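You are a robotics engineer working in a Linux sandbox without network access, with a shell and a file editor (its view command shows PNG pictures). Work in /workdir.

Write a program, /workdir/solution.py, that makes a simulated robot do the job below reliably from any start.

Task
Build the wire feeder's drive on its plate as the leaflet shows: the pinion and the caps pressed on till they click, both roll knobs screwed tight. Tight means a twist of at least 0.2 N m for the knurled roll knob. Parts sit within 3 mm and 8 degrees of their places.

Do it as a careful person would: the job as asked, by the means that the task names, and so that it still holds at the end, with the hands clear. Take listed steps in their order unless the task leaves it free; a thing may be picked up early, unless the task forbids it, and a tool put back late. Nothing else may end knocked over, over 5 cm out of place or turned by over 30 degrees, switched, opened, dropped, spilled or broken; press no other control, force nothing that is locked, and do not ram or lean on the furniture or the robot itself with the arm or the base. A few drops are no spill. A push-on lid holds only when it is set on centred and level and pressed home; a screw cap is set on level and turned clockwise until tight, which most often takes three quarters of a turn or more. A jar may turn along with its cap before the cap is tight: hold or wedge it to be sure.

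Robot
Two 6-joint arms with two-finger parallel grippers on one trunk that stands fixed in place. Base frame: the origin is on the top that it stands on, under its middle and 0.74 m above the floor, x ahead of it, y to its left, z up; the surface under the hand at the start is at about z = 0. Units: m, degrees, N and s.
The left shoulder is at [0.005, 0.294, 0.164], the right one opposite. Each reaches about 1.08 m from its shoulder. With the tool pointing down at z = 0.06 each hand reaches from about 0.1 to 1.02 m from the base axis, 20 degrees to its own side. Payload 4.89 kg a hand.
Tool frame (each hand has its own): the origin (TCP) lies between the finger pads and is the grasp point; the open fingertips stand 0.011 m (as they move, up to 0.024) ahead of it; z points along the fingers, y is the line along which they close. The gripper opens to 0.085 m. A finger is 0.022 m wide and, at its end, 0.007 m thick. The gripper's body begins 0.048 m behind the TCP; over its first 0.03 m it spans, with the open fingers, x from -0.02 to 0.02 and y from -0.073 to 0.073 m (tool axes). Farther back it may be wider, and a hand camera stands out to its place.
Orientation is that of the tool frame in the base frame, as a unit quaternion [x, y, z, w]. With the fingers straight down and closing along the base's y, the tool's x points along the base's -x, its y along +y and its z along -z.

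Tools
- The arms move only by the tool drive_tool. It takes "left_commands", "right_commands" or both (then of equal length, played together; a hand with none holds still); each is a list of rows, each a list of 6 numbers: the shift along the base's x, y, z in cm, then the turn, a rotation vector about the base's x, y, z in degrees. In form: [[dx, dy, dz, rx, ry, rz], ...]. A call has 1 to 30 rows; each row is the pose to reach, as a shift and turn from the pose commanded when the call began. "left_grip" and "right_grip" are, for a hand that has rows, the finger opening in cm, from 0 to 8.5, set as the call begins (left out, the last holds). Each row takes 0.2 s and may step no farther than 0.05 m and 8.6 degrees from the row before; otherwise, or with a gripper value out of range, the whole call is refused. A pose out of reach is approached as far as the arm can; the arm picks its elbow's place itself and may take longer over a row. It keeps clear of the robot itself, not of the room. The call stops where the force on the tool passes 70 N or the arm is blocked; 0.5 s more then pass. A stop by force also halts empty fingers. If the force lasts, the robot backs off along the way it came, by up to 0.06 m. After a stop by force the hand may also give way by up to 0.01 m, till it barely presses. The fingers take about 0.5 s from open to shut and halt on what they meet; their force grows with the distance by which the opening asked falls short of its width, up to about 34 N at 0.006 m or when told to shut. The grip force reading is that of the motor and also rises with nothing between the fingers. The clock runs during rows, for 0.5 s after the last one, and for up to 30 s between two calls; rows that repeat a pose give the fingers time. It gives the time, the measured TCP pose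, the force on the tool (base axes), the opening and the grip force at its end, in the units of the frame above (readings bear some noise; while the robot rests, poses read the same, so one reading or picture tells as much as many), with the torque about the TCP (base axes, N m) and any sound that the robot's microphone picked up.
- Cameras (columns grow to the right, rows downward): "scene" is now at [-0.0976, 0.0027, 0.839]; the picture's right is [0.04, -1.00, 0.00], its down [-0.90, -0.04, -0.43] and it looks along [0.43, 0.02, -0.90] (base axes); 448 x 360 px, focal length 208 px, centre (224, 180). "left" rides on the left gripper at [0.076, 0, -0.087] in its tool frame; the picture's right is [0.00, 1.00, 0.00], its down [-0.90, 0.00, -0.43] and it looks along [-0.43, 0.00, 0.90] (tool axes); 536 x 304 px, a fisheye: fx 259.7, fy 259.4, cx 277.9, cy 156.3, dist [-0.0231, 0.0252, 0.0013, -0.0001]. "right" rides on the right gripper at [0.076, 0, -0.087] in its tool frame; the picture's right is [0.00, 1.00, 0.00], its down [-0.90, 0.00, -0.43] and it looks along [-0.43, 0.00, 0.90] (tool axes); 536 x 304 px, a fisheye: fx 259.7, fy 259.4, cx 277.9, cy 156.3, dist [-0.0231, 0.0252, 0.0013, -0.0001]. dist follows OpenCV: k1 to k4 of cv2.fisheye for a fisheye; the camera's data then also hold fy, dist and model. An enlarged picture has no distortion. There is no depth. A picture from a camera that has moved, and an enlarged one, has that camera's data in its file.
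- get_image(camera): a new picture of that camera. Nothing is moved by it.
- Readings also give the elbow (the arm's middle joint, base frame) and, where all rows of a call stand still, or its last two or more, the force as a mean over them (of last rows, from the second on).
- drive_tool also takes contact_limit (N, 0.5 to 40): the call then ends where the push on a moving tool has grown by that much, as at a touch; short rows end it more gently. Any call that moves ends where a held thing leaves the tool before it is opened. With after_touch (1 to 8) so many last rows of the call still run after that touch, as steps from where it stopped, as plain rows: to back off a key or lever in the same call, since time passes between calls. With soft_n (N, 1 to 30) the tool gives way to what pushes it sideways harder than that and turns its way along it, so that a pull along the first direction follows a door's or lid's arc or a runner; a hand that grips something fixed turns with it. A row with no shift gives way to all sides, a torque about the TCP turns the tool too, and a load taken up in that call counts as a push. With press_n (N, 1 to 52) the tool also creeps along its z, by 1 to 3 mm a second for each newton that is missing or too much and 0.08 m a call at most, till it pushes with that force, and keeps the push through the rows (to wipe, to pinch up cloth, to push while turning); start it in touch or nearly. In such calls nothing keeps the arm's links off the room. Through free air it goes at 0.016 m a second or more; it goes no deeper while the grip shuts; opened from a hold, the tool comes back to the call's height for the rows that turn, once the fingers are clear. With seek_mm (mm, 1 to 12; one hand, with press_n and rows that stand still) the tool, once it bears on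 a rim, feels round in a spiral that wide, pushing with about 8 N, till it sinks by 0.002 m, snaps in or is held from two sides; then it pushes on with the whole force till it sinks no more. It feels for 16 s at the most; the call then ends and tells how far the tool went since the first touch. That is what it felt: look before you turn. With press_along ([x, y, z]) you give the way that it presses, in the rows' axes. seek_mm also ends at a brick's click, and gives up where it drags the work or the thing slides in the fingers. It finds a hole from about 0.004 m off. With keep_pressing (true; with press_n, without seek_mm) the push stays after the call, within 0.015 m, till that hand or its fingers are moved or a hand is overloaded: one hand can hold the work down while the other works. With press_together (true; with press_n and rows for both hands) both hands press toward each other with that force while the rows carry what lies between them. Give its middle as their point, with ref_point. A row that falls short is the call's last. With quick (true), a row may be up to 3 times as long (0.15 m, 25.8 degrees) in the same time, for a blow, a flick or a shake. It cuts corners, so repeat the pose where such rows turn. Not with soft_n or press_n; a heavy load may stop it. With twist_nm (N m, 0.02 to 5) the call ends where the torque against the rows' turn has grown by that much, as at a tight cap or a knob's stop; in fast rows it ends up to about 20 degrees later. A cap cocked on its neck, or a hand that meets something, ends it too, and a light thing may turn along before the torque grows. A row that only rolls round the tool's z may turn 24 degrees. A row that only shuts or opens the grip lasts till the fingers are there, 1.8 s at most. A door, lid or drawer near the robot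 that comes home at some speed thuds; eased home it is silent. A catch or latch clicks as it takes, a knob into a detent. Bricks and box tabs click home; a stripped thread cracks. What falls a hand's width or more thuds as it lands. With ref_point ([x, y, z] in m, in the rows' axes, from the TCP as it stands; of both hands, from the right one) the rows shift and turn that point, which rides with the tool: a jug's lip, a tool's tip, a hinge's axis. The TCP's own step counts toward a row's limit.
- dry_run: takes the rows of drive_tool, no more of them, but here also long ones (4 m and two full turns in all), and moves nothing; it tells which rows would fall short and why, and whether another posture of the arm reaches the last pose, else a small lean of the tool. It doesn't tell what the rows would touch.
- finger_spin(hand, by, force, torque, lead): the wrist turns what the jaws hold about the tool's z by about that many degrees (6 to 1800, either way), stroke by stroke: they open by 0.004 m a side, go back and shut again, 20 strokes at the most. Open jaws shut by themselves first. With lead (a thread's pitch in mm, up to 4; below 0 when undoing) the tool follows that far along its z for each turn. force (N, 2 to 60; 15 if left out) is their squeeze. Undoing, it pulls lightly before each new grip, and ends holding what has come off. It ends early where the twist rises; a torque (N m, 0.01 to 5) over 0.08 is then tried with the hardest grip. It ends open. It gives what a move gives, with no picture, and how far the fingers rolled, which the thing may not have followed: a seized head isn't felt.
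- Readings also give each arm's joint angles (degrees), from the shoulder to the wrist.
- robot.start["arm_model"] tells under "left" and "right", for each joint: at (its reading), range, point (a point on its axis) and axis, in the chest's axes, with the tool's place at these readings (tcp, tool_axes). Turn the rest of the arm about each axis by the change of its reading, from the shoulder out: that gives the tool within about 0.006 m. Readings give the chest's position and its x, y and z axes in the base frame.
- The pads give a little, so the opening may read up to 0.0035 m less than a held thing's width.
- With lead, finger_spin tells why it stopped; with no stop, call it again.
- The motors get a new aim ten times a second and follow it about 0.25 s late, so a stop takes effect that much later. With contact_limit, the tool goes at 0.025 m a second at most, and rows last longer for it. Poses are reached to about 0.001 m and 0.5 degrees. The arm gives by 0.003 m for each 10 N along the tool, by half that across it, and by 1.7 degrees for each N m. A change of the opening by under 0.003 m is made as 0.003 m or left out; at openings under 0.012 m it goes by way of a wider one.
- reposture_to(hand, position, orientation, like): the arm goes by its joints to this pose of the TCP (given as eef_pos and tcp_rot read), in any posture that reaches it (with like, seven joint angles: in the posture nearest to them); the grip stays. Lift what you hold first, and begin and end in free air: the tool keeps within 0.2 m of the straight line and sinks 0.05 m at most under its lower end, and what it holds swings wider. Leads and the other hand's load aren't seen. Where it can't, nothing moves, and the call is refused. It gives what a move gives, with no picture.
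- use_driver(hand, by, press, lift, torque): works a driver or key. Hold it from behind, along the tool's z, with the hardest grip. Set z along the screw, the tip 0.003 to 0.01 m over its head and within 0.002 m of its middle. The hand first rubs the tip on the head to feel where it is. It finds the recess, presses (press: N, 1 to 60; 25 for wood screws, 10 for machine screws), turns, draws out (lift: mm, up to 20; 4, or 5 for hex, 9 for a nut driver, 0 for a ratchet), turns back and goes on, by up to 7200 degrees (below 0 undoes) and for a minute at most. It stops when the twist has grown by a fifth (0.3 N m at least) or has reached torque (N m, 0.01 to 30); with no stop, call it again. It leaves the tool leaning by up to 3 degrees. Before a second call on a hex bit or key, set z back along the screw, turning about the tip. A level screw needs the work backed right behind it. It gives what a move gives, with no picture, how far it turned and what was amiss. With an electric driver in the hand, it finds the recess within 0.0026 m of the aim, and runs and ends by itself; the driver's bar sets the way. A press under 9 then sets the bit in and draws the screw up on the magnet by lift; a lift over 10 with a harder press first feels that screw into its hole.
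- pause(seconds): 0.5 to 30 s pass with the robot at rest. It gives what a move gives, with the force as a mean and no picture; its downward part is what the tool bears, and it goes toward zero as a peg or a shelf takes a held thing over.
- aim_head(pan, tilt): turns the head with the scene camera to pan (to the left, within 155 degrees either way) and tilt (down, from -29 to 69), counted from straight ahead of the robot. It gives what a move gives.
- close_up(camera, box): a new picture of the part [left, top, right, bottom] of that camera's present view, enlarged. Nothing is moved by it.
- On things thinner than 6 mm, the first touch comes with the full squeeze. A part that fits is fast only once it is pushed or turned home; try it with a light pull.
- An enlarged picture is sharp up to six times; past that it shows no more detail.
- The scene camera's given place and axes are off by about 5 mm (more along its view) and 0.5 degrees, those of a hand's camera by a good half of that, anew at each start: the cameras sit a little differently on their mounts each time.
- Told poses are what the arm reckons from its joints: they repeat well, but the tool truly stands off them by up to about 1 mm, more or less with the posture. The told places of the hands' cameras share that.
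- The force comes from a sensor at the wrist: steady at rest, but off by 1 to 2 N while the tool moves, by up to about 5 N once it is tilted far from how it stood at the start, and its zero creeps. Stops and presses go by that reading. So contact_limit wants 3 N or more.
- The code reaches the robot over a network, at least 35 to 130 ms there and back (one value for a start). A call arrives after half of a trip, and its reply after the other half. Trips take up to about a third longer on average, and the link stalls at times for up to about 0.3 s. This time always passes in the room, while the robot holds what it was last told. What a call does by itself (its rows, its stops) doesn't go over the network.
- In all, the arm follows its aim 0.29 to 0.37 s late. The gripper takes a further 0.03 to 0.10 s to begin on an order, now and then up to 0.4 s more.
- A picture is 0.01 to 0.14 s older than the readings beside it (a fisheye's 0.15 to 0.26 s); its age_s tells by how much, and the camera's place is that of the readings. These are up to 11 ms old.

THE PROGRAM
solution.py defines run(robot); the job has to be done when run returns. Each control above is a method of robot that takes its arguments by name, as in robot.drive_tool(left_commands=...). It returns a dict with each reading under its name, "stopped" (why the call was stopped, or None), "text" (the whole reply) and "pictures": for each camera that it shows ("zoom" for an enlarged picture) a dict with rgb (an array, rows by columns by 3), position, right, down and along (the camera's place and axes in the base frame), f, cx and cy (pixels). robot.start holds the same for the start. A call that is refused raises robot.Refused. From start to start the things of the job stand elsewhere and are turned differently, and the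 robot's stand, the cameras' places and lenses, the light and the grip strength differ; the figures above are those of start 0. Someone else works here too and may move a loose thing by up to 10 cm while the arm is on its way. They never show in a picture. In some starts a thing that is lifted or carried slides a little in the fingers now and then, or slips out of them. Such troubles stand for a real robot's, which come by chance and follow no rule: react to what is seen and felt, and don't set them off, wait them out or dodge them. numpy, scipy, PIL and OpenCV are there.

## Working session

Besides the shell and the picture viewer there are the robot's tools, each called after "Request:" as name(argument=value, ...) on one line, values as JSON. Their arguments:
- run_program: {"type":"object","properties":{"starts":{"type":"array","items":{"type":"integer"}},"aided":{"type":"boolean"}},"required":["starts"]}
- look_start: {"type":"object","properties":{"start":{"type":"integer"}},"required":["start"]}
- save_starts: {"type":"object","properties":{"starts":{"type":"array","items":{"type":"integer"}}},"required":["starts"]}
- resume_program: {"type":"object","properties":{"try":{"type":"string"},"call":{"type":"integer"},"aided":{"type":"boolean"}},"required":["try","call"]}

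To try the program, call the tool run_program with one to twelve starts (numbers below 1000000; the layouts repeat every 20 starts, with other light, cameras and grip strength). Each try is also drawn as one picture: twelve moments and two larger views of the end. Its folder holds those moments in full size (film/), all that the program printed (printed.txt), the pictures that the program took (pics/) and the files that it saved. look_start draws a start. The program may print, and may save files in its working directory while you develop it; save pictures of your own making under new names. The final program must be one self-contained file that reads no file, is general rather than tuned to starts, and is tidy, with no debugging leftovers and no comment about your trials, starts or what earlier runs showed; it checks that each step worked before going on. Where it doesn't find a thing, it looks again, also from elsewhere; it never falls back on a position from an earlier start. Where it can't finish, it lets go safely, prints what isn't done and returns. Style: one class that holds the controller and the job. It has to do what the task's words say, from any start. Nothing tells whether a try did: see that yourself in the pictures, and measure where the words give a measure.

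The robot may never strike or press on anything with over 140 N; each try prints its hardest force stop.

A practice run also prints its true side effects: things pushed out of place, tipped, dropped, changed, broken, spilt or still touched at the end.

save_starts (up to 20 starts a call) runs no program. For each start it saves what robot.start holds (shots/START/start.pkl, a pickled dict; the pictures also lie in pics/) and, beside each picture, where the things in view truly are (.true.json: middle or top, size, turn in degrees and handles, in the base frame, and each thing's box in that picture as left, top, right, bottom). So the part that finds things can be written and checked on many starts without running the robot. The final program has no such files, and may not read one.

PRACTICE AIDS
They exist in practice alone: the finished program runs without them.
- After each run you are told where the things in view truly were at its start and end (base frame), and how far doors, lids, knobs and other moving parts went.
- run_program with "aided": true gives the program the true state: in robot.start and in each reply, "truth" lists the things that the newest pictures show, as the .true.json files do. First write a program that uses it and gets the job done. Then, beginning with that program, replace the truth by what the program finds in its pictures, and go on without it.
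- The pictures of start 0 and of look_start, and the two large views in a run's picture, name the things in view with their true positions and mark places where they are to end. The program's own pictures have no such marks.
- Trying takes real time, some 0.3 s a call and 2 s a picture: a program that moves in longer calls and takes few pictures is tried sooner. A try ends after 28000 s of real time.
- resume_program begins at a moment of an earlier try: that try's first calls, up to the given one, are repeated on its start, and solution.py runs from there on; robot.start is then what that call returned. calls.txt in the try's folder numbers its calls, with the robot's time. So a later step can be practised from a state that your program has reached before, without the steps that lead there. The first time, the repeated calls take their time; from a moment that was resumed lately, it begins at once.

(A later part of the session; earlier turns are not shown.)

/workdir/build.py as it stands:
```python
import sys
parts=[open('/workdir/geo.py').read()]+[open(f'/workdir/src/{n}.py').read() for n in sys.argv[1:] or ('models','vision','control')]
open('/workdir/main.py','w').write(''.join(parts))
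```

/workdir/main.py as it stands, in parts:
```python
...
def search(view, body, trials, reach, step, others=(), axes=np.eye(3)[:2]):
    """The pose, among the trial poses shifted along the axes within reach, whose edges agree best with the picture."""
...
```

```bash
cd /workdir && sed -n 420,900p src/control.py
```

```text
            for _ in range(16):
                if len(self.unseen) and not enough():
                    gaps = np.linalg.norm(self.unseen[:, None] - self.unseen, axis=2)
                    best = np.argmax(np.sum(gaps < 0.09, 1) / (0.3 + np.linalg.norm(self.unseen[:, :2] - self.lost_at, axis=1)) ** 2)
                    spot, self.unseen = self.unseen[best], self.unseen[gaps[best] > 0.05]
                    self.look_at(spot)
            self.unseen = spots

    def known(self, part_kind):
        return [part for part in self.loose if part.kind is part_kind]

    def accounted_for(self, part_kind):
        return len(self.known(part_kind)) >= sum(seat.kind is part_kind for seat in self.to_fit)

    def forget(self, part):
        self.loose = [other for other in self.loose if other is not part]

    def examine(self, point):
        """Looks from two sides for the part that is astray; gives it as it lies, or None if it is not near the point."""
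        views, obstacles = [self.look_at(point), self.look_at(point)], self.fixtures() + [(TABLE, pose())]
        poses = [triangulate(pair, guess, obstacles) for pair in ([views, views[::-1]] if all(views) else [])
                 for guess in [guess for guess in pair[0].guesses if close_to(guess, point, 0.035)][:6]]
        part = max((found for found in poses if found.score > 0.35), key=lambda found: found.score, default=None)
        if part and part.kind.name in UP_MARKS:
            self.tell_up(part)
        self.loose = [other for other in self.loose if not (other.kind is self.astray and close_to(other, point, 0.035))]
        self.hints = [hint for hint in self.hints if not close_to(hint, point, 0.035)]
        if part is None:
            self.phantoms.append(point)
        else:
            part.frame = flat(*part.frame[:2, 3], 0, yaw_of(part.frame)) if standing(part) else part.frame
            self.loose = distinct([part] + self.loose)
        return part

    def tell_up(self, part):
        """Looks closely for the mark that shows which way up a part lies, and corrects its pose."""
        angles, contrast = UP_MARKS[part.kind.name]
        turns = np.array([pose(part.kind.middle, turn("y", angle)) @ pose(-part.kind.middle) for angle in angles])
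        contrasts = np.zeros(len(turns))
        for way in part.frame @ turns:
            if contrasts.max() < 0.25 and self.look_at(middle_of(part), way[:3, 0]):
                view = self.close_up(middle_of(part), 2 * part.kind.radius + 0.04)
                frame, _ = locate(view, part.kind, part.frame, 0.004, (2, 2, 0.5, 2, 2, 2), (), pose(middle_of(part)))
                contrasts += [contrast(view, turned) for turned in frame @ turns]
        part.frame = part.frame @ turns[contrasts.argmax()]

    def confirm(self, part_kind, point):
        """Looks for a standing part where it was last seen; gives it, or None if it is not there any more."""
        for _ in range(2):
            view = self.look_at(point)
            part = min(self.known(part_kind), key=lambda part: np.linalg.norm(middle_of(part) - point), default=None)
            if view and part and close_to(part, point, 0.12):
                return part
        return None

    def find(self, part_kind):
        """The part of this kind that is to be taken next, freshly seen from near."""
        for _ in range(10):
            if not (self.accounted_for(part_kind) if self.astray else self.known(part_kind)):
                self.astray = part_kind
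                self.survey(lambda: self.accounted_for(part_kind))
            if not self.known(part_kind):
                break
            point = middle_of(min(self.known(part_kind), key=lambda part: np.linalg.norm(middle_of(part) - self.here()[:3])
                                  if standing(part) else -part.score))
            if part := self.examine(point) if self.astray else self.confirm(part_kind, point):
                return part
        raise LookupError(f"no {part_kind.name} is to be seen")

    # Planning

    def clearance(self, grasp, part):
        """The room that the hand has on its way down to a grasp and while it shuts."""
        others, least = self.obstacles(but=part), np.inf
        everything, opening = others + [(part.kind.body, part.frame)], grasp.hold.width + grasp.gap
        for height, width, obstacles in ((0, opening, everything), (0, grasp.hold.width, [(TABLE, pose())]),
                                         (0.012, opening, everything), (HOVER, OPEN, others)):
            if least > -MM:
                least = min(least, self.room(self.backed(grasp.stance, height), width, obstacles))
        return least

    def upright_grasps(self, part):
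        """The ways to take a standing part from straight above, best first."""
        grasps = []
        for rank, hold in enumerate(part.kind.grips):
            point = moved(part.frame, hold.tips) + (0, 0, tip_reach(hold.width))
            for yaw in range(0, 360, 10) if hold.closing is None else yaw_of(part.frame) + hold.closing + np.array([-90, 90]):
                target = self.stance_for(frame_of(stance(point, yaw)))
                grasp = Record(hold=hold, stance=target, gap=PICK_GAP, relative=inverse(frame_of(target)) @ part.frame)
                if np.isfinite(self.strain(target)) and (clear := self.clearance(grasp, part)) > MM:
                    grasp.merit = min(clear / MM, 4) - 2 * rank - self.strain(target) / 100 - self.misgiving(target)
                    grasps.append(grasp)
        return sorted(grasps, key=lambda grasp: -grasp.merit)

    def any_grasps(self, part):
        """The ways to take a part however it lies; those by which it can be set upright have the most merit."""
        up = part.frame[:3, 2]
        for rank, hold in enumerate(part.kind.grips):
            line = up if hold.closing is None else part.frame[:3, :3] @ turn("z", hold.closing)[:, 0]
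            for yaw in np.degrees(np.arctan2(line[1], line[0])) + np.arange(0, 360, 10):
                skew = np.degrees(np.arcsin(min(1, abs(line @ turn("z", yaw)[:, 1]))))
                skew = skew if hold.closing is None else 90 - skew
                for lean in (0, 15, -15, 28, -28, 37, -40, 45, -50, -60) if skew < 45 else ():
                    tool = frame_of(stance(moved(part.frame, hold.centre), yaw, lean)) @ pose((0, 0, -tip_reach(hold.width)))
                    target, (final_lean, tilt) = self.stance_for(tool), righting(up @ tool[:3, :3])
                    merit = -(rank + skew / 8 + 10 * (skew > 25) + tilt / 8 + 4 * (tilt > 12)
                              + (lean ** 2 + final_lean ** 2) / 1800 + self.strain(target) / 100 + self.misgiving(target))
                    for aside, depth in product((0, 6, -6), (8, 5, 2.5, -3, -7)) if np.isfinite(merit) else ():
                        place = moved(tool, (aside * MM, 0, depth * MM))
                        pinched = place + tool[:3, 2] * (tip_reach(hold.width) - 0.004)
                        if depth > 0 or hold.closing is not None and distance([pinched], [(part.kind.body, part.frame)]) < 0:
                            for gap in (PICK_GAP, TIGHT_GAP):
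                                yield Record(hold=hold, gap=gap, stance=np.r_[place, target[3:]],
                                             merit=merit + depth / 5 - 8 * (depth < 0) - abs(aside) / 6 - (gap < PICK_GAP))

    def misgiving(self, target):
        """Counts against a grasp that is like one that has failed."""
        return 1.5 * sum(np.all(np.abs(target - failed) < (0.02, 0.02, 0.02, 25, 12)) for failed in self.failed_grasps)

    def placings(self, grasp, goals, obstacles):
        """The ways to bring a part, held by this grasp, to one of the goal poses, best first."""
        ways = []
        for goal in goals:
            target = self.stance_for(goal @ inverse(grasp.relative))
            if np.isfinite(self.strain(target)):
                clear = self.room(target, grasp.hold.width + RELEASE_GAP, obstacles)
                ways.append(Record(goal=goal, stance=target, clear=clear, merit=2 * min(clear / MM, 3) - self.strain(target) / 100))
        return sorted(ways, key=lambda way: -way.merit)

    def seatings(self, grasp, seat):
        goals = spun(self.plate[self.hand] @ seat.frame, np.arange(0, 360, seat.kind.symmetry or 2))
        return self.placings(grasp, goals, self.fixtures())

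    def plan_fitting(self, part, seat):
        """An upright grasp that also suits the seat; None if there is none."""
        grasps = self.upright_grasps(part) if standing(part) else []
        plans = [(grasp, way) for grasp in (grasps if part.kind.symmetry else grasps[:3])
                 for way in self.seatings(grasp, seat)[:2] if way.clear > -0.3 * MM]
        return next((grasp for grasp, way in sorted(plans, key=lambda plan: -plan[0].merit - plan[1].merit)[:6]
                     if self.reaches(grasp.stance, way.stance)), None)

    def plan_moving(self, part):
        """The best grasp, leaning if need be, by which a part can be put in a better place; None if there is none."""
        best, out_of_reach = None, set()
        for grasp in sorted(self.any_grasps(part), key=lambda grasp: -grasp.merit):
            attitude = tuple(grasp.stance[3:])
            if best and grasp.merit < best.merit:
                break
            if attitude not in out_of_reach and (clear := self.clearance(grasp, part)) > -MM:
                grasp.merit -= 0.4 * max(0.0, 4 - clear / MM) + 4 * max(0.0, 1.5 - clear / MM)
                if best is None or grasp.merit > best.merit:
                    if self.reaches(grasp.stance):
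                        best = grasp
                    else:
                        out_of_reach.add(attitude)
        return best

    def spare_place(self):
        """How to set the held part down, as upright as may be, on a clear patch of the bench with room to lean the hand."""
        held, obstacles, fixtures = self.held, self.obstacles(), self.fixtures()
        things = [body for body in obstacles if body[0] is not TABLE]
        foot = np.r_[self.shoulder[self.hand], 0]
        spots = [moved(flat(*foot, -SIDE[self.hand] * angle), (radius, 0, 0))
                 for radius in np.arange(0.3, 0.55, 0.02) for angle in range(-8, 50, 4)]
        spots.sort(key=lambda spot: 0.03 * np.linalg.norm(spot - self.here()[:3]) - 0.25 * min(0.4, np.linalg.norm(spot - foot))
                   - distance([spot + (0, 0, 0.008)], things, 0.08) - 0.3 * distance([spot], fixtures, 0.16))
        for share, spot in product((1, 0.8, 0.5), spots[:12]):
            tool = frame_of(stance((0, 0, 0), 0, share * righting(held.relative[:3, 2])[0]))
            frame = tool @ held.relative
            lowest = min(moved(frame, held.kind.corners)[:, 2].min(), moved(tool, hand_shape(round(self.opening() / MM)).hull)[:, 2].min())
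            goal = pose(spot - np.r_[moved(frame, held.kind.middle)[:2], lowest]) @ frame
            for way in self.placings(held, spun(goal, np.arange(0, 360, 20), held.kind.middle), obstacles)[:3]:
                if way.clear > 0 and self.reaches(way.stance):
                    return way
        raise RuntimeError("there is no room to set it down")

    # The job

    def pick(self, part, grasp):
        part_kind, hold, upright = part.kind, grasp.hold, standing(part)
        self.travel(self.backed(grasp.stance, HOVER), OPEN)
        view = self.close_up(middle_of(part), 2 * part_kind.radius + 0.04)
        frame, quality = locate(view, part_kind, part.frame, 0.009, (3, 3, 0.3, 0, 0, 4) if upright else (3, 3, 0.5, 3, 3, 4),
                                self.fixtures(), pose(middle_of(part)))
        self.forget(part)
        self.eyes.clear()
        self.failed_grasps.append(grasp.stance)
        check(quality > 0.35, "it is no longer where it was seen")
        turned = yaw_of(frame @ inverse(part.frame)) if part_kind.symmetry else 0
        target = grasp.stance + np.r_[moved(frame, hold.centre) - moved(part.frame, hold.centre), turned, 0]
        self.move(self.backed(target, 0.034), opening=hold.width + grasp.gap)
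        if self.feel_down(target + UP * MM) > 2 * MM:
            self.move(self.backed(self.here(), HOVER))
            raise RuntimeError("something is in the fingers' way")
        self.set_grip(0)
        if abs(self.opening() - hold.width) > (0.005 if upright else 0.6 * hold.width):
            self.release()
            raise RuntimeError("it is not in the fingers")
        self.held = Record(kind=part_kind, hold=hold, width=self.opening(), quality=0.0, relative=inverse(self.tool()) @ frame)
        if not self.move(self.backed(self.here(), HOVER), **({} if upright else {"contact_limit": 15})):
            self.release()
            raise RuntimeError("it is caught on something")
        self.failed_grasps.pop()
        self.hints, self.phantoms = [], []

    def release(self, gap=RELEASE_GAP):
        self.held = None
        self.set_grip(self.opening() + gap)
        self.move(self.backed(self.here(), HOVER))

    def set_aside(self):
        """Sets the held part down on a clear patch of the bench."""
        way = self.spare_place()
        self.travel(self.raised(way.stance))
        self.feel_down(way.stance - UP * 0.005)
        self.loose.append(Record(kind=self.held.kind, frame=way.goal, score=0.0))
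        self.release(PICK_GAP)

    def put_down(self):
        """Sets what is still held down where the hand is."""
        if self.held:
            self.feel_down(self.here() * (1 - UP))
            self.release()

    def let_go(self):
        """Leaves the hand empty and clear."""
        if self.held:
            self.move(self.raised(self.here()), contact_limit=15)
            self.set_aside()
        self.set_grip(self.opening() + RELEASE_GAP)
        self.move(self.raised(self.here()))

    def fetch(self, seat):
        """Takes a part for the seat, first setting it up in the open if it cannot be taken the right way."""
        for _ in range(6):
            part = self.find(seat.kind)
            self.work_with(self.nearer_hand(middle_of(part)))
            if grasp := self.plan_fitting(part, seat):
                return self.pick(part, grasp)
            if not (grasp := self.plan_moving(part)):
                self.work_with(OTHER[self.hand])
                grasp = self.plan_moving(part)
            self.forget(part)
            check(grasp, "the fingers cannot get at it")
            self.pick(part, grasp)
            self.set_aside()
        raise RuntimeError("it could not be taken in a grip that suits its place")

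    def aim(self, goal):
        """Sees the held part and the plate in one picture; gives the stance that has the part at the goal."""
        held, tool = self.held, self.tool()
        basis = tool @ pose(moved(held.relative, held.hold.centre))
        frame, play = tool @ held.relative, 2.5
        if held.hold.closing is not None:
            askew = (yaw_of(frame) - self.here()[3] + 45) % 90 - 45
            frame, play = spun(frame, [-askew], held.hold.centre)[0], 0.2
        view = self.close_up(moved(frame, held.kind.middle), 0.1)
        frame, quality = locate(view, held.kind, frame, 0.009, (0.15, 1, 3, 0.3, 0.7, play), (), basis, tool[:3, 1:3].T)
        check(quality > max(0.35, 0.7 * held.quality), "it has shifted in the fingers")
        sunk, sight = (tool @ held.relative - frame)[2, 3], basis[:3, 3] - view.frame[:3, 3]
        if sunk < 3.5 * MM:
            # Along the line of sight the picture tells little: short of a plain slide, the part has kept its height.
            frame = pose(sight * sunk / sight[2]) @ frame
        held.relative, held.quality = inverse(tool) @ frame, quality
        if not held.kind.symmetry:
            goal = flat(*goal[:3, 3], yaw_of(frame))
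        return stance_of(self.plate_shift(view, held.kind, frame) @ goal @ inverse(held.relative), self.here()[3])

    def plate_shift(self, view, part_kind, frame):
        """What takes the plate from where the arm reckons it to where a view shows it, past a part with this pose."""
        plate = self.plate[self.hand]
        seen, _ = fit([view], PLATE, plate, (0.7, 0.7, 0.4, 0.05, 0.05, 0.15), (1.2, 0.8, 0.6),
                      [(part_kind.body, frame)] + self.fitted_bodies())
        return seen @ inverse(plate)

    def insert(self, seat):
        """Lowers the held part on to its pin or into its pocket; gives its pose there and the stance for that."""
        ways = self.seatings(self.held, seat)
        way = next((way for way in ways[:6] if way.clear > -1.5 * MM and self.reaches(way.stance)), None)
        check(way, "its place cannot be reached in this grip")
        home, above = way.stance, UP * (seat.entry + 0.006)
        slack = {None: 2.0, "press": 4.0, "screw": 9.5}[seat.kind.fastening] * MM
        self.travel(self.raised(home + above))
        for feeling in ({}, {"seek_mm": 3}, {"seek_mm": 5}):
            self.move(home + above + UP * 0.004, contact_limit=6)
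            home = self.aim(way.goal)
            self.settle(home + above)
            high, before = self.feel_down(home), np.inf
            while slack < high < before - MM:
                self.press(10, **feeling)
                high, before, feeling = self.here()[2] - home[2], high, {}
            if high <= slack:
                return way.goal, home
            self.move(self.here() + UP * (above[2] - high))
        raise RuntimeError("it does not go on to its place")

    def clicked(self):
        return any("snap" in sound or "click" in sound for sound in self.sounds)

    def push(self, seat, force):
        """Pushes a part down with the shut fingertips; tells whether its top then is as high as it should be."""
        top = moved(self.plate[self.hand] @ seat.frame, (0, 0, seat.kind.corners[:, 2].max()))
        target = stance(top + (0, 0, tip_reach(0)), self.heading(top))
        self.travel(target + UP * (seat.entry + 0.01), 0)
        self.feel_down(target - UP * 0.003)
        self.press(force)
        high = self.here()[2] - target[2]
        self.move(target + UP * HOVER)
        return abs(high) < 2.5 * MM

    def press_on(self, seat):
        self.press(30)
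        self.release()
        for force in (40, 50):
            if not self.clicked():
                self.push(seat, force)
        check(self.clicked(), "it did not click")

    def screw_on(self, home):
        self.press(5)
        self.held = None
        for _ in range(5):
            reply = self.call("finger_spin", hand=self.hand, by=720, force=20, torque=KNOB_TWIST, lead=KNOB_PITCH_MM)
            tight = "twist" in (reply["stopped"] or "")
            if tight:
                break
            if self.here()[2] < home[2]:
                self.move(self.here() + UP * (home[2] - self.here()[2]))
        self.move(self.here() + UP * HOVER)
        check(tight, "it did not get tight")

    def seated(self, seat, goal):
        """Looks whether a part sits at the goal."""
        view = self.close_up(moved(goal, seat.kind.middle), 2 * seat.kind.radius + 0.06)
        shift = self.plate_shift(view, seat.kind, goal)
        others = [(body, shift @ frame) for body, frame in self.assembly(but=seat)]
        spread, axes = (0.5, 0.5, 2, 1, 1, 1 if seat.kind.symmetry else 4), np.array([view.frame[:3, 0], UP[:3]])
        frame, quality = locate(view, seat.kind, shift @ goal, 0, spread, others, axes=axes)
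        return quality > 0.5 and np.linalg.norm((frame - shift @ goal)[:3, 3]) < 2.8 * MM

    def feel_seated(self, hold, home):
        """Takes hold of a part at its seat once more and bears down on it."""
        self.travel(home + UP * HOVER, hold.width + RELEASE_GAP)
        there = self.feel_down(home + UP * MM) < 2 * MM
        if there:
            self.set_grip(0)
            there = abs(self.opening() - hold.width) < 0.002
        if there:
            self.press(15)
            there = self.here()[2] - home[2] < 0.003
        self.release()
        check(there, "it does not sit at its place")

    def install(self, seat):
        self.fetch(seat)
        hold = self.held.hold
        self.sounds.clear()
        goal, home = self.insert(seat)
        if seat.kind.fastening == "press":
            self.press_on(seat)
        elif seat.kind.fastening == "screw":
            self.screw_on(home)
        else:
            self.release()
        if seat.kind in POCKETED:
            check(self.push(seat, 10), "it does not go down into its pocket")
        self.move(lifted(self.here()), opening=OPEN)
        if not self.seated(seat, goal):
            self.feel_seated(hold, home)
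        self.to_fit.remove(seat)
        self.fitted.append(seat)

    def inspect(self):
        """Looks at and feels the parts that only sit in a pocket; one that has been knocked out is to be fitted anew."""
        self.astray, intact = None, True
        for seat in [seat for seat in self.fitted if seat.kind in POCKETED]:
            place = moved(self.plate[self.hand], seat.frame[:3, 3])
            seen = any(self.look_at(place) and self.seated(seat, self.plate[self.hand] @ seat.frame) for _ in range(3))
            if not (seen and self.push(seat, 10)):
                print(f"{seat.name}: it has left its pocket")
                self.fitted.remove(seat)
                self.to_fit.insert(0, seat)
                self.astray, self.lost_at, intact = seat.kind, place[:2], False
        return intact

    def recover(self, part_kind):
        """After a step that went wrong: empties the hand, and looks for the part if it has gone astray."""
        place = moved(self.tool(), (0, 0, 0.02))
        self.let_go()
        if not self.accounted_for(part_kind):
            self.astray, self.lost_at = part_kind, place[:2]
            self.look_at(place)

    def complete(self, seat):
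        """Fits a part, trying again after whatever goes wrong; then looks whether that has done any harm."""
        if self.astray is not seat.kind:
            self.astray = None
        for attempt in range(ATTEMPTS):
            try:
                if attempt:
                    self.recover(seat.kind)
                if seat in self.to_fit:
                    self.install(seat)
                if attempt or not self.to_fit:
                    self.inspect()
                return
            except (RuntimeError, self.robot.Refused) as trouble:
                print(f"{seat.name}: {trouble}")
            except LookupError:
                if self.inspect():
                    raise
        raise LookupError(f"the {seat.name} could not be fitted")

    def build(self):
        try:
            self.find_fixtures()
            self.survey(lambda: all(self.accounted_for(part_kind) for part_kind in KINDS))
            for _ in range(len(SEATS) + REFITS):
                if self.to_fit:
                    self.complete(self.to_fit[0])
        except (LookupError, RuntimeError, self.robot.Refused) as trouble:
            print(f"Stopped: {trouble}")
        for step in (self.let_go, self.put_down, self.park) if self.held else (self.park,):
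            with suppress(RuntimeError, self.robot.Refused):
                step()
        print("Not done: " + ", ".join(seat.name for seat in self.to_fit) if self.to_fit else "The wire drive is built.")


def run(robot):
    WireDriveBuilder(robot).build()
```

```bash
cd /workdir && cat src/models.py; ls runs/040_start2006/pics | tail -130 | tr '\n' ' '
```

```text
def pocket(x, y, half_x, half_y):
    wall = [(0, 0), (3.05, 0), (3.05, 5), (1.45, 5), (0, 2.5)]
    pieces = []
    for side in (1, -1):
        pieces += loft(*[[(x + side * (half_x + out), y + end * (half_y + 3.05), z) for out, z in wall]
                         for end in (1, -1)])
        pieces += loft(*[[(x + end * half_x, y + side * (half_y + out), z) for out, z in wall] for end in (1, -1)])
    return pieces


def pin(x, y, foot, top, radius, lead, tip):
    return post(x, y, (foot, radius), (top - lead, radius), (top, tip))


def plate_shape():
    rounding = ((-10, 1.5), (-9.55, 0.45), (-8.5, 0), (-1.5, 0), (-0.45, 0.45), (0, 1.5))
    pieces = loft(*[rectangle(-101.1, 101.1, -80.9, 80.9, z, inset) for z, inset in rounding])
    pieces += pin(0, MOTOR_Y, 0, 19.9, 4.95, 2.3, 3.5) + pocket(0, WIRE_Y, 14.25, 6.3)
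    for side in (1, -1):
        pieces += pin(side * SHAFT[0], SHAFT[1], 0, 24.2, 4.95, 2.5, 4)
        pieces += pin(side * SHAFT[0], SHAFT[1], 24.2, 32.35, 4, 1.75, 2.95)
        pieces += pin(side * PIVOT[0], PIVOT[1], 0, 32.85, 4.95, 2.3, 3.5)
        pieces += pin(side * STOP[0], STOP[1], 0, 11.95, 2.97, 1.6, 1.95)
        pieces += pocket(side * GUIDE_X, WIRE_Y, 11.28, 8.28)
        pieces += pocket(side * TENSIONER[0], TENSIONER[1], 9.3, 12.25)
    return shape(pieces, 2.0)


def disc(radius, foot, top, hole):
    return post(0, 0, (foot, radius), (top, radius)) + bores(hole, (0, 0, top), (0, 0, foot))


def cap(radius, hole):
    return post(0, 0, (0, radius), (11.8, radius), (13.2, 0.6 * radius), (14, 0.15 * radius)) + bores(hole, (0, 0, 0))


def nosed_guide():
    return (block(-10.75, 10.75, -7.8, 7.8, 0, 25.8) + rod(0, 17, (10.75, 4.9), (15, 4.9), (26, 2.2))
            + bores(1.5, (-10.75, 0, 17), axis=0))


def tensioner():
    return (block(-8.8, 8.8, -11.8, 11.8, 0, 23.8) + rod(1, 11.9, (-25, 3.3), (-23, 5), (-11.8, 5))
            + rod(1, 11.9, (11.8, 3.4), (16.8, 3.4)) + rod(1, 11.9, (16.8, 9.7), (17.8, 10.2), (29.3, 10.2), (30.8, 9.1)))


def lever(side):
    """A pressure arm, with its origin under the roll's axle."""
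    pieces = post(0, 0, (0, 11.4), (10, 11.4)) + pin(0, 0, 10, 32.85, 4, 2.3, 2.8)
    for centre, top, hole in ((PIVOT, 23.25, 5.27), (STOP, 19.2, 3.87)):
        end = np.subtract(centre, AXLE) * (side, 1)
        across = unit(end)[::-1] * (7.35, -7.35)
        pieces += post(*end, (0, 9.9), (top, 9.9)) + bores(hole, (*end, top), (*end, 0))
        pieces += loft(*[[(*corner, z) for corner in (across, end + across, end - across, -across)] for z in (0, 8.95)])
    return pieces


def lever_grips(side):
    pivot, stop = (np.subtract(centre, AXLE) * (side, 1) for centre in (PIVOT, STOP))
    return [grip(8, 14, (0, 0, 22)), grip(20, 11.5, (*pivot, 15)), grip(20, 10.5, (*stop, 13))]


def grip(width, tips, centre, closing=None):
    """Where to hold a part (mm): its width there, the fingertips' height, and for flat sides the closing line."""
    return Record(width=width * MM, tips=np.r_[centre[:2], tips] * MM, centre=np.array(centre) * MM, closing=closing)


def attitudes(step, symmetry, steepest):
    """Ways in which a fallen part may lie, about step degrees apart, whatever its yaw."""
    return [turn("y", tilt) @ turn("z", roll) for tilt in np.linspace(0, steepest, round(90 / step) * steepest // 90 + 1)
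            for roll in np.arange(0, symmetry or 1, 90 / max(0.25, round(90 * np.sin(np.radians(tilt)) / step)))]


def kind(name, pieces, palette, spot, grips, symmetry=None, fastening=None, detail=None, teeth=1, two_faced=False):
    """A kind of part.

    palette gives the least share of its colours in a picture, and spot (mm) the middle and radius of the first one.
    symmetry is the turn after which it is the same, None for a round one; detail is its shape with the teeth.
    """
    body = shape(pieces, 1.2)
    corners = np.vstack([solid.corners for solid in body.solids])
    middle = (corners.min(0) + corners.max(0)) / 2
    radius = np.linalg.norm(corners - middle, axis=1).max()
    core = np.vstack([0.6 * solid.corners + 0.4 * solid.middle for solid in body.solids])
    step = min(18, 0.7 / radius)
    return Record(name=name, body=body, looks=[body] + ([shape(detail, 1.2)] if detail else []), teeth=teeth,
                  palette=palette, spot=np.array(spot[:3]) * MM, spot_radius=spot[3] * MM, grips=grips,
                  symmetry=symmetry, fastening=fastening, corners=corners, core=core, middle=middle, radius=radius,
                  step=step, two_faced=two_faced, attitudes=attitudes(step, symmetry, 90 if two_faced else 180))


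def seat(part, x, y, z, entry, yaw=0):
    """A part's place on the plate; entry is how high above it the part first meets its pin or pocket (mm)."""
    where = "" if x == 0 or part.name.split()[0] in ("left", "right", "inlet", "outlet") else "left " if x < 0 else "right "
    return Record(kind=part, name=where + part.name, frame=flat(x * MM, y * MM, z * MM, yaw), entry=entry * MM)


def tip_reach(opening):
    """How far the fingertips stand ahead of the TCP at this opening."""
    return np.sqrt(0.0575 ** 2 - (opening / 2 - 0.0057) ** 2) - 0.033


@lru_cache(None)
def hand_shape(opening_mm):
    """The hand in the tool frame; its hull is a cloud of points that takes in the camera too."""
    half, tip = opening_mm / 2, tip_reach(opening_mm * MM) / MM
    fingers, rest = [], []
    for side in (1, -1):
        for x, inner, outer, low, high in ((11.2, 0, 7.5, 0, 38), (11.2, 7, 13.5, 5.5, 42)):
            fingers += block(-x, x, side * (half + inner), side * (half + outer), tip - high, tip - low)
        fingers += loft(rectangle(-15, 15, side * (half + 1), side * (half + 15), tip - 38),
                        rectangle(-16, 16, side * (half + 1), side * (half + 32), tip - 45))
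        rest += loft(rectangle(-16, 16, side * (half + 1), side * (half + 32), tip - 45),
                     rectangle(-20, 20, side * 5, side * 71, tip - 85))
        rest += block(-20, 20, 0, side * 71, -100, tip - 85)
    rest += loft(*[ring((0, 0, z), 43, count=12) for z in (-200, -100)]) + block(-55, -28, -17, 17, -125, -84)
    hand = shape(fingers + rest, 50)
    hand.hull = np.vstack([shape(fingers, 2.5).points, shape(rest + block(62, 99, -22, 22, -122, -84), 8).points])
    return hand


def upper_arm_shape(side, elbow):
    """An arm from its shoulder to its elbow (mm ahead and up), in a frame that turns with the first joint."""
    pieces = loft(ring((0, -side * 138, 164), 64), ring((elbow[0], -side * 138, elbow[1]), 64))
    for ahead, up in ((0, 164), elbow):
        pieces += loft(ring((ahead, side * 60, up), 68, 1), ring((ahead, -side * 212, up), 68, 1))
    return shape(pieces, 50)


# The plate's frame (mm): origin in the middle of its top, x along the wire, y toward the leaflet.
PLATE_HEIGHT, ASSEMBLY_HEIGHT, PLATE_HALF = 66 * MM, 108 * MM, np.array([101.1, 80.9]) * MM
MOTOR_Y, WIRE_Y, GUIDE_X = -50.0, -8.37, 79.33
SHAFT, AXLE, PIVOT = (37.67, -28.2), (37.7, 11.4), (17.85, 43.15)
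STOP, TENSIONER = (81.3, 25.35), (81.35, 61.1)
PLATE = plate_shape()
PLATE_STAND = shape(block(-97, 97, -77, 77, -66, -10) + block(-115, 115, 46, 66, -66, -59)
                    + block(-115, 115, -66, -46, -66, -59), 20)

# The bench reaches equally far to both sides of the plate, and a wall stands past its left end.
BENCH = np.array([(-0.01, -0.62), (0.72, 0.62)])
TABLE = shape(block(-500, 1000, -900, 900, -50, -1.5), 500)
WALL = shape(block(-500, 1000, 680, 900, 0, 1000), 500)
ARM_FOOT = shape(post(0, 0, (0, 78), (25, 78), (90, 64)) + post(0, 0, (90, 64), (235, 64)), 50)
MAST = shape(post(0, 0, (0, 49), (82, 49)) + block(-110, 64, -30, 30, 82, 122)
             + loft(ring((0, 0, 122), 21), ring((-55, 0, 500), 21)), 20)
LEAFLET = shape(loft(*[[(x, 0.5045 * along + 0.86 * back, 0.8634 * along - 0.5 * back)
                        for x, along in ((-211, 1), (211, 1), (211, 302), (-211, 302))] for back in (0, 3)]), 4)
LEAFLET_STAND = shape(loft(rectangle(-211, 211, 0, 300, 0), rectangle(-211, 211, 152, 300, 261)), 100)

# Logarithms of red and blue over green, less those of the table top.
HUES = {"table": (0, 0), "pale": (-0.04, 0.11), "black": (-0.04, 0.11), "brass": (0.2, -0.6), "yellow": (0.11, -1.1),
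        "copper": (0.45, -0.32), "red": (0.8, 0.05), "green": (-0.5, -0.18), "blue": (-0.5, 0.75)}
LABEL = {colour: index for index, colour in enumerate(HUES)}

GUIDE_GRIPS = [grip(16, 12, (0, 0, 15), 90), grip(37, 10, (7.6, 0, 15), 0)]
HUB = post(0, 0, (10, 10.85), (21.65, 10.85)) + bores(5.3, (0, 0, 21.65), (0, 0, 0))
NECK = post(0, 0, (0, 8.6), (4.5, 8.6)) + bores(4.27, (0, 0, 17.8), (0, 0, 0))
PINION = kind("motor pinion", post(0, 0, (0, 23.2), (10, 23.2)) + HUB, {"brass": 0.08, "pale": 0}, (0, 0, 18, 10),
              [grip(22, 11.5, (0, 0, 17)), grip(47, 2.5, (0, 0, 5))], fastening="press",
              detail=toothed(0, 10, 23.2, 1.8, 36) + HUB, teeth=36)
GEAR = kind("roll gear", disc(19.7, 0, 10, 5.27), {"black": 0.6}, (0, 0, 7, 19), [grip(39, 2.5, (0, 0, 5))],
            detail=toothed(0, 10, 19.7, 1.8, 30) + bores(5.27, (0, 0, 10), (0, 0, 0)), teeth=30, two_faced=True)
INLET = kind("inlet guide", nosed_guide(), {"pale": 0.6}, (2, 0, 14, 11), GUIDE_GRIPS, 360)
CENTRE = kind("centre guide", block(-13.6, 13.6, -5.8, 5.8, 0, 26.7) + bores(1.5, (-13.6, 0, 17), (13.6, 0, 17), axis=0),
              {"brass": 0.4}, (0, 0, 13, 10), [grip(12, 13, (0, 0, 15), 90), grip(28, 13, (0, 0, 15), 0)], 180)
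OUTLET = kind("outlet guide", nosed_guide(), {"copper": 0.5}, (2, 0, 14, 11), GUIDE_GRIPS, 360)
LEFT_ARM = kind("left pressure arm", lever(-1), {"green": 0.5}, (-7, 14, 8, 24), lever_grips(-1), 360)
RIGHT_ARM = kind("right pressure arm", lever(1), {"green": 0.5}, (7, 14, 8, 24), lever_grips(1), 360)
SPRING = kind("spring tensioner", tensioner(), {"red": 0.12, "black": 0.2}, (0, 24, 12, 8),
              [grip(18, 9, (0, 0, 12), 0), grip(56, 6, (0, 3, 12), 90), grip(21, 6, (0, 24, 12), 0)], 360, two_faced=True)
FEED_ROLL = kind("feed roll", disc(19.25, 0.4, 13.55, 5.27), {"pale": 0.6}, (0, 0, 10, 19),
                 [grip(38.5, 4, (0, 0, 7))], two_faced=True)
PRESSURE_ROLL = kind("pressure roll", disc(19, 0.3, 13.55, 4.27), {"brass": 0.16}, (0, 0, 8, 19),
                     [grip(38, 5.5, (0, 0, 7))], two_faced=True)
KNOB = kind("roll knob", post(0, 0, (4.5, 13.1), (17.8, 13.1)) + NECK, {"black": 0.6}, (0, 0, 12, 13),
            [grip(27, 6.5, (0, 0, 11))], fastening="screw", detail=toothed(4.5, 17.8, 13.05, 1.2, 12) + NECK, teeth=12)
AXLE_CAP = kind("axle cap", cap(9.87, 4.3), {"yellow": 0.2, "brass": 0}, (0, 0, 8, 10), [grip(20, 2.5, (0, 0, 6))],
                fastening="press")
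PIVOT_CAP = kind("pivot cap", cap(8.4, 5.2), {"blue": 0.5}, (0, 0, 8, 8), [grip(17, 2.5, (0, 0, 6))], fastening="press")
KINDS = [PINION, GEAR, INLET, CENTRE, OUTLET, LEFT_ARM, RIGHT_ARM, SPRING, FEED_ROLL, PRESSURE_ROLL, KNOB, AXLE_CAP,
         PIVOT_CAP]
POCKETED = [INLET, CENTRE, OUTLET, SPRING]

# The leaflet's steps 2 to 11.
SEATS = [seat(PINION, 0, MOTOR_Y, 0, 20),
         *[seat(GEAR, side * SHAFT[0], SHAFT[1], 0, 32.4) for side in (-1, 1)],
         seat(OUTLET, GUIDE_X, WIRE_Y, 0, 5, 180), seat(CENTRE, 0, WIRE_Y, 0, 5), seat(INLET, -GUIDE_X, WIRE_Y, 0, 5),
         seat(LEFT_ARM, -AXLE[0], AXLE[1], 0, 33), seat(RIGHT_ARM, *AXLE, 0, 33),
         *[seat(SPRING, side * TENSIONER[0], TENSIONER[1], 0, 12) for side in (-1, 1)],
         *[seat(FEED_ROLL, side * SHAFT[0], SHAFT[1], 10, 22.4) for side in (-1, 1)],
         *[seat(PRESSURE_ROLL, side * AXLE[0], AXLE[1], 10, 23) for side in (-1, 1)],
         *[seat(KNOB, side * SHAFT[0], SHAFT[1], 24, 8.4) for side in (-1, 1)],
         *[seat(AXLE_CAP, side * AXLE[0], AXLE[1], 24, 9) for side in (-1, 1)],
         *[seat(PIVOT_CAP, side * PIVOT[0], PIVOT[1], 24, 9) for side in (-1, 1)]]
755_zoom.json 755_zoom.png 769_zoom.json 769_zoom.png 773_zoom.json 773_zoom.png 777_zoom.json 777_zoom.png 789_zoom.json 789_zoom.png 792_zoom.json 792_zoom.png 800_zoom.json 800_zoom.png 814_zoom.json 814_zoom.png 818_zoom.json 818_zoom.png 821_zoom.json 821_zoom.png 830_zoom.json 830_zoom.png 839_zoom.json 839_zoom.png 843_zoom.json 843_zoom.png 846_zoom.json 846_zoom.png 854_zoom.json 854_zoom.png 860_zoom.json 860_zoom.png 869_zoom.json 869_zoom.png 885_zoom.json 885_zoom.png 888_zoom.json 888_zoom.png 891_zoom.json 891_zoom.png 897_zoom.json 897_zoom.png 899_zoom.json 899_zoom.png 900_zoom.json 900_zoom.png 901_zoom.json 901_zoom.png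 904_zoom.json 904_zoom.png 907_zoom.json 907_zoom.png 910_zoom.json 910_zoom.png 911_zoom.json 911_zoom.png 912_zoom.json 912_zoom.png 915_zoom.json 915_zoom.png 919_zoom.json 919_zoom.png 922_zoom.json 922_zoom.png 923_zoom.json 923_zoom.png 924_zoom.json 924_zoom.png 927_zoom.json 927_zoom.png 930_zoom.json 930_zoom.png 932_zoom.json 932_zoom.png 933_zoom.json 933_zoom.png 934_zoom.json 934_zoom.png 935_zoom.json 935_zoom.png 936_zoom.json 936_zoom.png 937_zoom.json 937_zoom.png 940_zoom.json 940_zoom.png 944_zoom.json 944_zoom.png 947_zoom.json 947_zoom.png 948_zoom.json 948_zoom.png 949_zoom.json 949_zoom.png 950_zoom.json 950_zoom.png 951_zoom.json 951_zoom.png 952_zoom.json 952_zoom.png 953_zoom.json 953_zoom.png 954_zoom.json 954_zoom.png 958_zoom.json 958_zoom.png 961_zoom.json 961_zoom.png 964_zoom.json 964_zoom.png 968_zoom.json 968_zoom.png 971_zoom.json 971_zoom.png 974_zoom.json 974_zoom.png 978_zoom.json 978_zoom.png 981_zoom.json 981_zoom.png 984_zoom.json 984_zoom.png 988_zoom.json 988_zoom.png 992_zoom.json 992_zoom.png 995_zoom.json 995_zoom.png 998_zoom.json 998_zoom.png 
```

```bash
cd /workdir && cat lib.py | head -60; cat mkdev.py; cat edit.py; ls tmp | head -100; python - <<'E'
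import glob,re
names=sorted(int(re.search(r'(\d+)_zoom',p).group(1)) for p in glob.glob('runs/040_start2006/pics/*_zoom.png'))
print(names)
E
```

```text
import sys; sys.path.insert(0,'/workdir')
from main import *
import json,glob,pickle,os,time
from sheet import sheet
def lv(f):
    j=json.load(open(f[:-4]+'.json')); j['rgb']=cv2.imread(f)[...,::-1]; v=view_of(j); v.json=j; return v
def draw(view,body,frame,others=(),scale=1,im=None,col=(0,0,255)):
    if im is None: im=cv2.resize(np.ascontiguousarray(view.rgb[...,::-1]),None,fx=scale,fy=scale,interpolation=cv2.INTER_CUBIC)
    idx=contour(view,body,frame,others)
    for u,v in (pixels(view,moved(frame,body.points[idx]))+0.5)*scale-0.5:
        cv2.circle(im,(int(round(u*8)),int(round(v*8))),3,col,-1,cv2.LINE_AA,3)
    return im
PAL=np.array([(160,200,220),(255,255,255),(0,0,0),(40,160,200),(0,255,255),(60,100,200),(0,0,255),(0,200,0),(255,0,0)],np.uint8)
def handview(run,n,hand):
    d=pickle.load(open(f'{run}/seat00.pkl','rb'))
    v=lv(f'{run}/pics/{n:03d}_zoom.png'); v.told=v.frame; v.frame=nudged(v.frame,d['mount_error'][hand]); return v,d
def looks(run):
    """numbers of wide hand-camera pictures, with the time"""
    t=[float(l.split()[1]) for l in open(run+'/calls.txt') if 'close_up' in l]
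    fs=sorted(glob.glob(run+'/pics/*zoom.json'),key=lambda f:int(os.path.basename(f).split('_')[0]))
    lg={}
    for l in open(run+'/log.txt'):
        if ' look_at ' in l: lg[float(l.split()[0])]='left' if "'left'" in l else 'right'
    out=[]
    for f,tt in zip(fs,t):
        j=json.load(open(f))
        if j['position'][2]<0.5 and j['f']<520:
            k=min(lg,key=lambda x:abs(x-tt))
            if abs(k-tt)<1.5: out.append((int(os.path.basename(f).split('_')[0]),tt,lg[k]))
    return out
def kept(run,n):
    d=pickle.load(open(f'{run}/v{n:03d}.pkl','rb')); v=d['view']; v.rgb=cv2.imdecode(v.rgb,1); return v,d
class Fake(WireDriveBuilder):
    def __init__(self,d):
        self.hand=d['hand']; self.plate={h:d['plate'] for h in SIDE}; self.leaflet=[(LEAFLET_STAND,d['leaflet'])]
        self.fitted=SEATS[:d['fitted']]; self.to_fit=SEATS[d['fitted']:]; self.loose=[]; self.unseen=np.zeros((0,3)); self.held=None; self.failed_grasps=[]; self.phantoms=[]; self.hints=[]; self.eyes=[]
        self.astray=next((k for k in KINDS if k.name==d.get('astray')),None)
        self.shoulder={'left':np.array([0.06,0.42]),'right':np.array([0.06,-0.42])}
KN={k.name:k for k in KINDS}
def crop(run,n,k,frame,text,size=150,span=0.085):
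    v,d=kept(run,n); m=moved(frame,k.middle); s=size/(span/pixel_size(v,m)); im=draw(v,k.body,frame,(),s); c=(pixels(v,m)*s).astype(int)
    c=np.clip(c,0,np.array(im.shape[1::-1])); h=size//2; im=cv2.copyMakeBorder(im,h,h,h,h,0)[c[1]:c[1]+size,c[0]:c[0]+size].copy()
    for i,t in enumerate(text.split('|')): cv2.putText(im,t,(2,11+12*i),0,0.4,(255,0,255))
    return im
import sys,subprocess
subprocess.run('python build.py models vision control',shell=True)
a=dict(x.split('=') for x in sys.argv[1:])
open('solution.py','w').write(open('main.py').read()+open('src/trace.py').read()+'RESUME=%r\nLAST=%s\nDROPS=%s\nKNOCK=%s\nFIRST=%s\n'%(a.get('resume'),a.get('last'),a.get('drops','{}'),a.get('knock','{}'),a.get('first')))
M,V,C,G,T='src/models.py','src/vision.py','src/control.py','geo.py','src/trace.py'
def sub(path,a,b):
    s=open(path).read(); assert s.count(a)==1,(a,s.count(a)); open(path,'w').write(s.replace(a,b))
a.png
aimq.py
b.png
cal.py
cal2.py
coil.pkl
coil.py
coil2.py
coil3.py
col.pkl
col.py
col2.py
det.py
det2.py
dry.py
e.py
env.py
ex.out
ex.pkl
ex.py
ex_old.pkl
exc
fall.pkl
fall.py
fall2.py
fall3.py
feat.pkl
feat.py
fix.pkl
g1.pkl
gather.py
glare.pkl
glare.py
groove.py
lab.py
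log.txt
mast.py
near.py
nook.py
nook2.py
ov.py
ov2.py
plate18.pkl
plate18b.pkl
plate18c.pkl
plate5b.pkl
rect.py
seated.py
side.py
side2.pkl
side2.py
side3.py
spare.py
st.py
stand.pkl
stand.py
stand2.py
sunk.py
t1.py
t2.pkl
t2.py
t3.pkl
t3.py
teeth.py
ten.py
ten2.py
v.py
[3, 6, 8, 11, 13, 17, 20, 23, 25, 28, 29, 30, 32, 33, 34, 36, 37, 38, 43, 48, 53, 57, 67, 79, 84, 88, 97, 106, 111, 115, 124, 135, 140, 143, 149, 152, 156, 160, 173, 177, 181, 191, 200, 214, 217, 218, 226, 229, 238, 251, 255, 258, 267, 280, 283, 286, 295, 306, 316, 335, 338, 350, 353, 357, 361, 369, 375, 379, 380, 388, 389, 397, 398, 407, 410, 418, 429, 440, 443, 452, 460, 463, 464, 471, 472, 481, 482, 489, 492, 500, 514, 518, 521, 529, 539, 548, 567, 570, 578, 586, 600, 603, 604, 611, 612, 620, 621, 629, 630, 638, 639, 642, 643, 650, 653, 662, 670, 674, 677, 685, 693, 697, 701, 709, 717, 721, 724, 732, 740, 744, 747, 755, 769, 773, 777, 789, 792, 800, 814, 818, 821, 830, 839, 843, 846, 854, 860, 869, 885, 888, 891, 897, 899, 900, 901, 904, 907, 910, 911, 912, 915, 919, 922, 923, 924, 927, 930, 932, 933, 934, 935, 936, 937, 940, 944, 947, 948, 949, 950, 951, 952, 953, 954, 958, 961, 964, 968, 971, 974, 978, 981, 984, 988, 992, 995, 998, 1001, 1005, 1010, 1013, 1017, 1021, 1026, 1030, 1033, 1036, 1039, 1043, 1046, 1049, 1052, 1055, 1059, 1063, 1066, 1071, 1075, 1078, 1082, 1086, 1089, 1092, 1096, 1099, 1100, 1107, 1108, 1116, 1117, 1124, 1125, 1133, 1134]
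```

```bash
cd /workdir && cat > tmp/mont.py <<'E'
import sys,cv2,numpy as np
run=sys.argv[1]; ns=[int(x) for x in sys.argv[2:]]
ims=[]
for n in ns:
    im=cv2.imread(f'{run}/pics/{n:03d}_zoom.png'); im=cv2.resize(im,(300,300),interpolation=cv2.INTER_AREA)
    cv2.putText(im,str(n),(4,18),0,0.6,(255,0,255),2); ims.append(im)
while len(ims)%5: ims.append(np.zeros_like(ims[0]))
cv2.imwrite('tmp/a.png',np.vstack([np.hstack(ims[i:i+5]) for i in range(0,len(ims),5)]))
E
rm -f tmp/a.png; python tmp/mont.py runs/040_start2006 471 481 492 500 514 529 539 548 567 586 600 603 611 620 629 638 642 650 662 670
```

```text
(no output)
```

View /workdir/tmp/a.png

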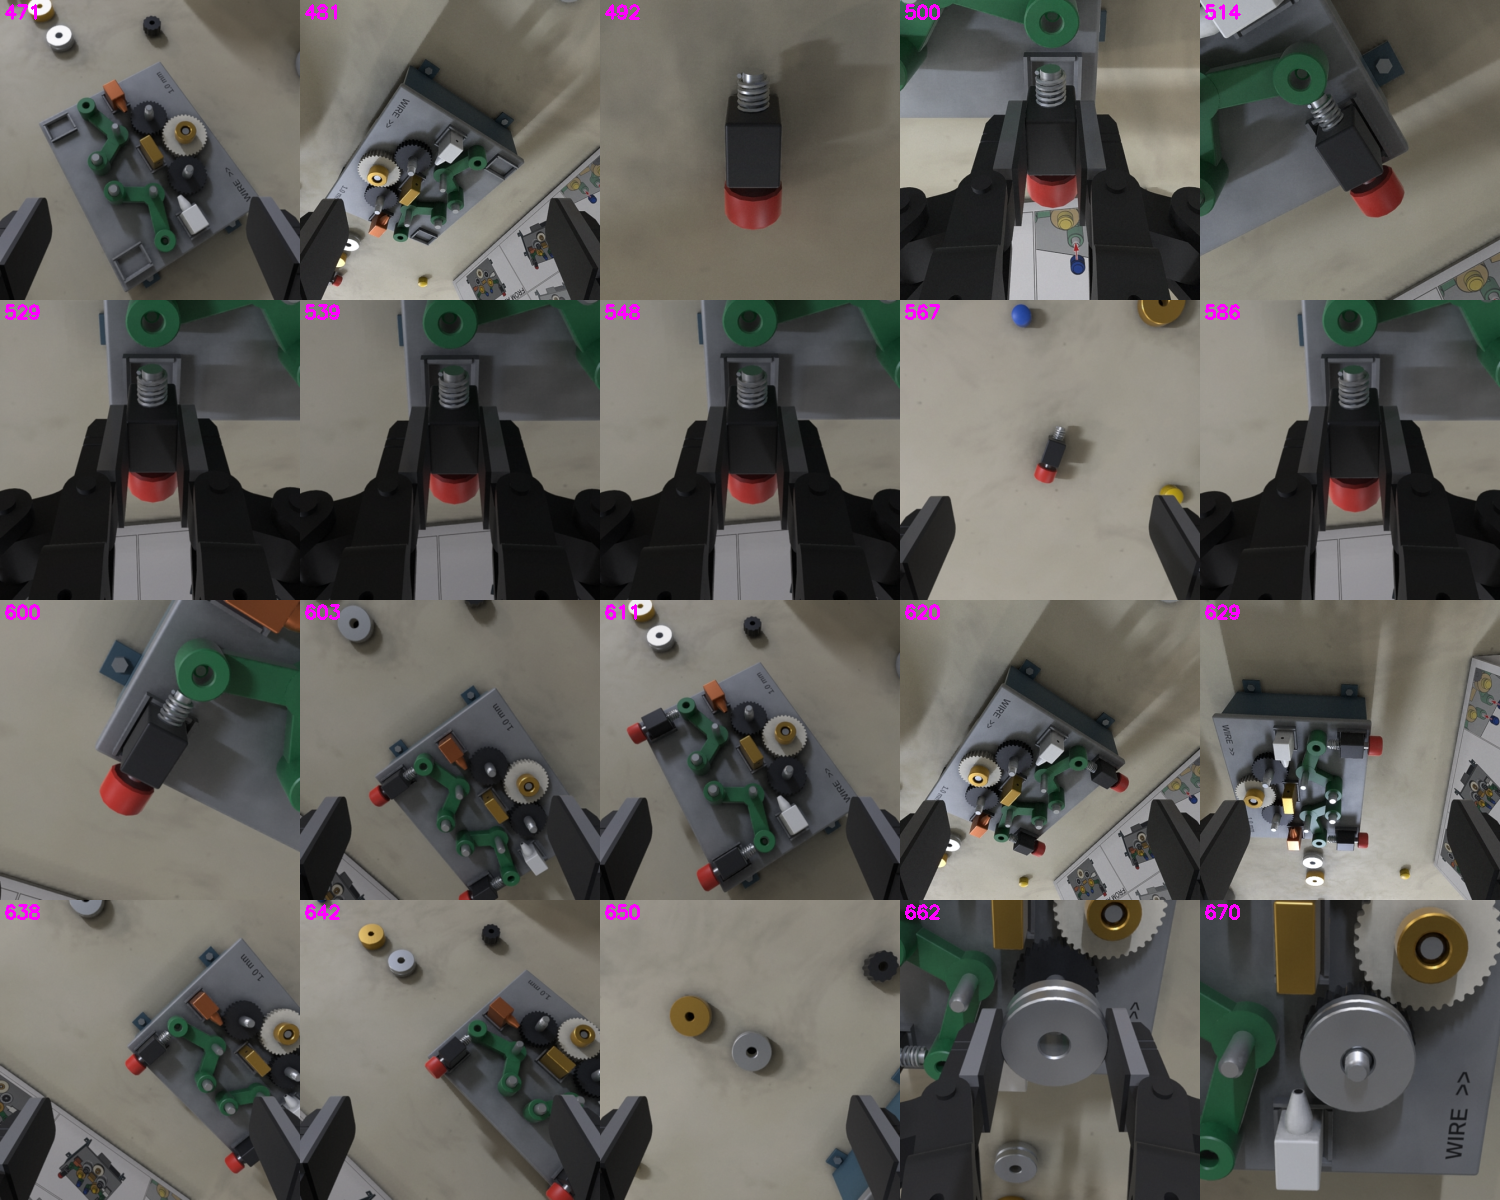

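```bash
cd /workdir && rm -f tmp/a.png; python tmp/mont.py runs/040_start2006 709 717 732 740 755 769 777 789 800 814 830 839 846 854 860 869 885 888 891 897; sed -n 600,720p runs/040_start2006/calls.txt | tr '\n' ';'
```

```text
600 1218.5 s drive_tool;601 1220.0 s drive_tool;602 1221.3 s drive_tool;603 1222.2 s dry_run;604 1226.2 s drive_tool;605 1227.5 s drive_tool;606 1227.6 s close_up;607 1228.8 s drive_tool;608 1229.9 s drive_tool;609 1231.0 s drive_tool;610 1234.0 s drive_tool;611 1235.5 s drive_tool;612 1237.0 s drive_tool;613 1238.7 s drive_tool;614 1238.8 s close_up;615 1244.1 s drive_tool;616 1244.2 s dry_run;617 1247.6 s drive_tool;618 1247.6 s close_up;619 1254.0 s dry_run;620 1257.1 s drive_tool;621 1257.2 s close_up;622 1258.4 s drive_tool;623 1261.7 s drive_tool;624 1263.2 s drive_tool;625 1264.6 s drive_tool;626 1265.8 s dry_run;627 1269.6 s drive_tool;628 1270.9 s drive_tool;629 1271.0 s close_up;630 1272.2 s drive_tool;631 1273.3 s drive_tool;632 1274.5 s drive_tool;633 1277.4 s drive_tool;634 1278.7 s drive_tool;635 1280.0 s drive_tool;636 1281.8 s drive_tool;637 1281.8 s close_up;638 1287.1 s drive_tool;639 1287.3 s dry_run;640 1290.4 s drive_tool;641 1290.5 s close_up;642 1296.6 s dry_run;643 1300.0 s drive_tool;644 1300.0 s close_up;645 1301.2 s drive_tool;646 1304.6 s drive_tool;647 1306.1 s drive_tool;648 1307.4 s drive_tool;649 1308.5 s dry_run;650 1312.7 s drive_tool;651 1314.0 s drive_tool;652 1314.0 s close_up;653 1315.2 s drive_tool;654 1316.4 s drive_tool;655 1317.5 s drive_tool;656 1320.6 s drive_tool;657 1322.1 s drive_tool;658 1323.4 s drive_tool;659 1325.2 s drive_tool;660 1325.2 s close_up;661 1330.5 s drive_tool;662 1330.6 s dry_run;663 1333.7 s drive_tool;664 1333.8 s close_up;665 1340.2 s dry_run;666 1343.5 s drive_tool;667 1343.6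 s close_up;668 1344.8 s drive_tool;669 1348.1 s drive_tool;670 1349.7 s drive_tool;671 1351.0 s drive_tool;672 1352.1 s dry_run;673 1356.2 s drive_tool;674 1357.5 s drive_tool;675 1357.6 s close_up;676 1358.8 s drive_tool;677 1359.9 s drive_tool;678 1362.8 s drive_tool;679 1364.2 s drive_tool;680 1365.5 s drive_tool;681 1367.3 s drive_tool;682 1367.3 s close_up;683 1372.6 s drive_tool;684 1372.7 s dry_run;685 1376.9 s drive_tool;686 1376.9 s close_up;687 1382.5 s dry_run;688 1385.7 s drive_tool;689 1385.7 s close_up;690 1387.0 s drive_tool;691 1390.3 s drive_tool;692 1391.8 s drive_tool;693 1393.2 s drive_tool;694 1394.4 s dry_run;695 1397.7 s drive_tool;696 1399.0 s drive_tool;697 1399.1 s close_up;698 1400.3 s drive_tool;699 1401.4 s drive_tool;700 1402.6 s drive_tool;701 1404.0 s drive_tool;702 1406.3 s drive_tool;703 1457.4 s finger_spin;704 1508.5 s finger_spin;705 1560.6 s finger_spin;706 1573.6 s finger_spin;707 1575.0 s drive_tool;708 1576.7 s drive_tool;709 1576.8 s close_up;710 1582.1 s drive_tool;711 1582.2 s dry_run;712 1585.7 s drive_tool;713 1585.8 s close_up;714 1588.2 s dry_run;715 1588.4 s dry_run;716 1591.6 s drive_tool;717 1591.6 s close_up;718 1593.6 s drive_tool;719 1596.9 s drive_tool;720 1598.4 s drive_tool;
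```

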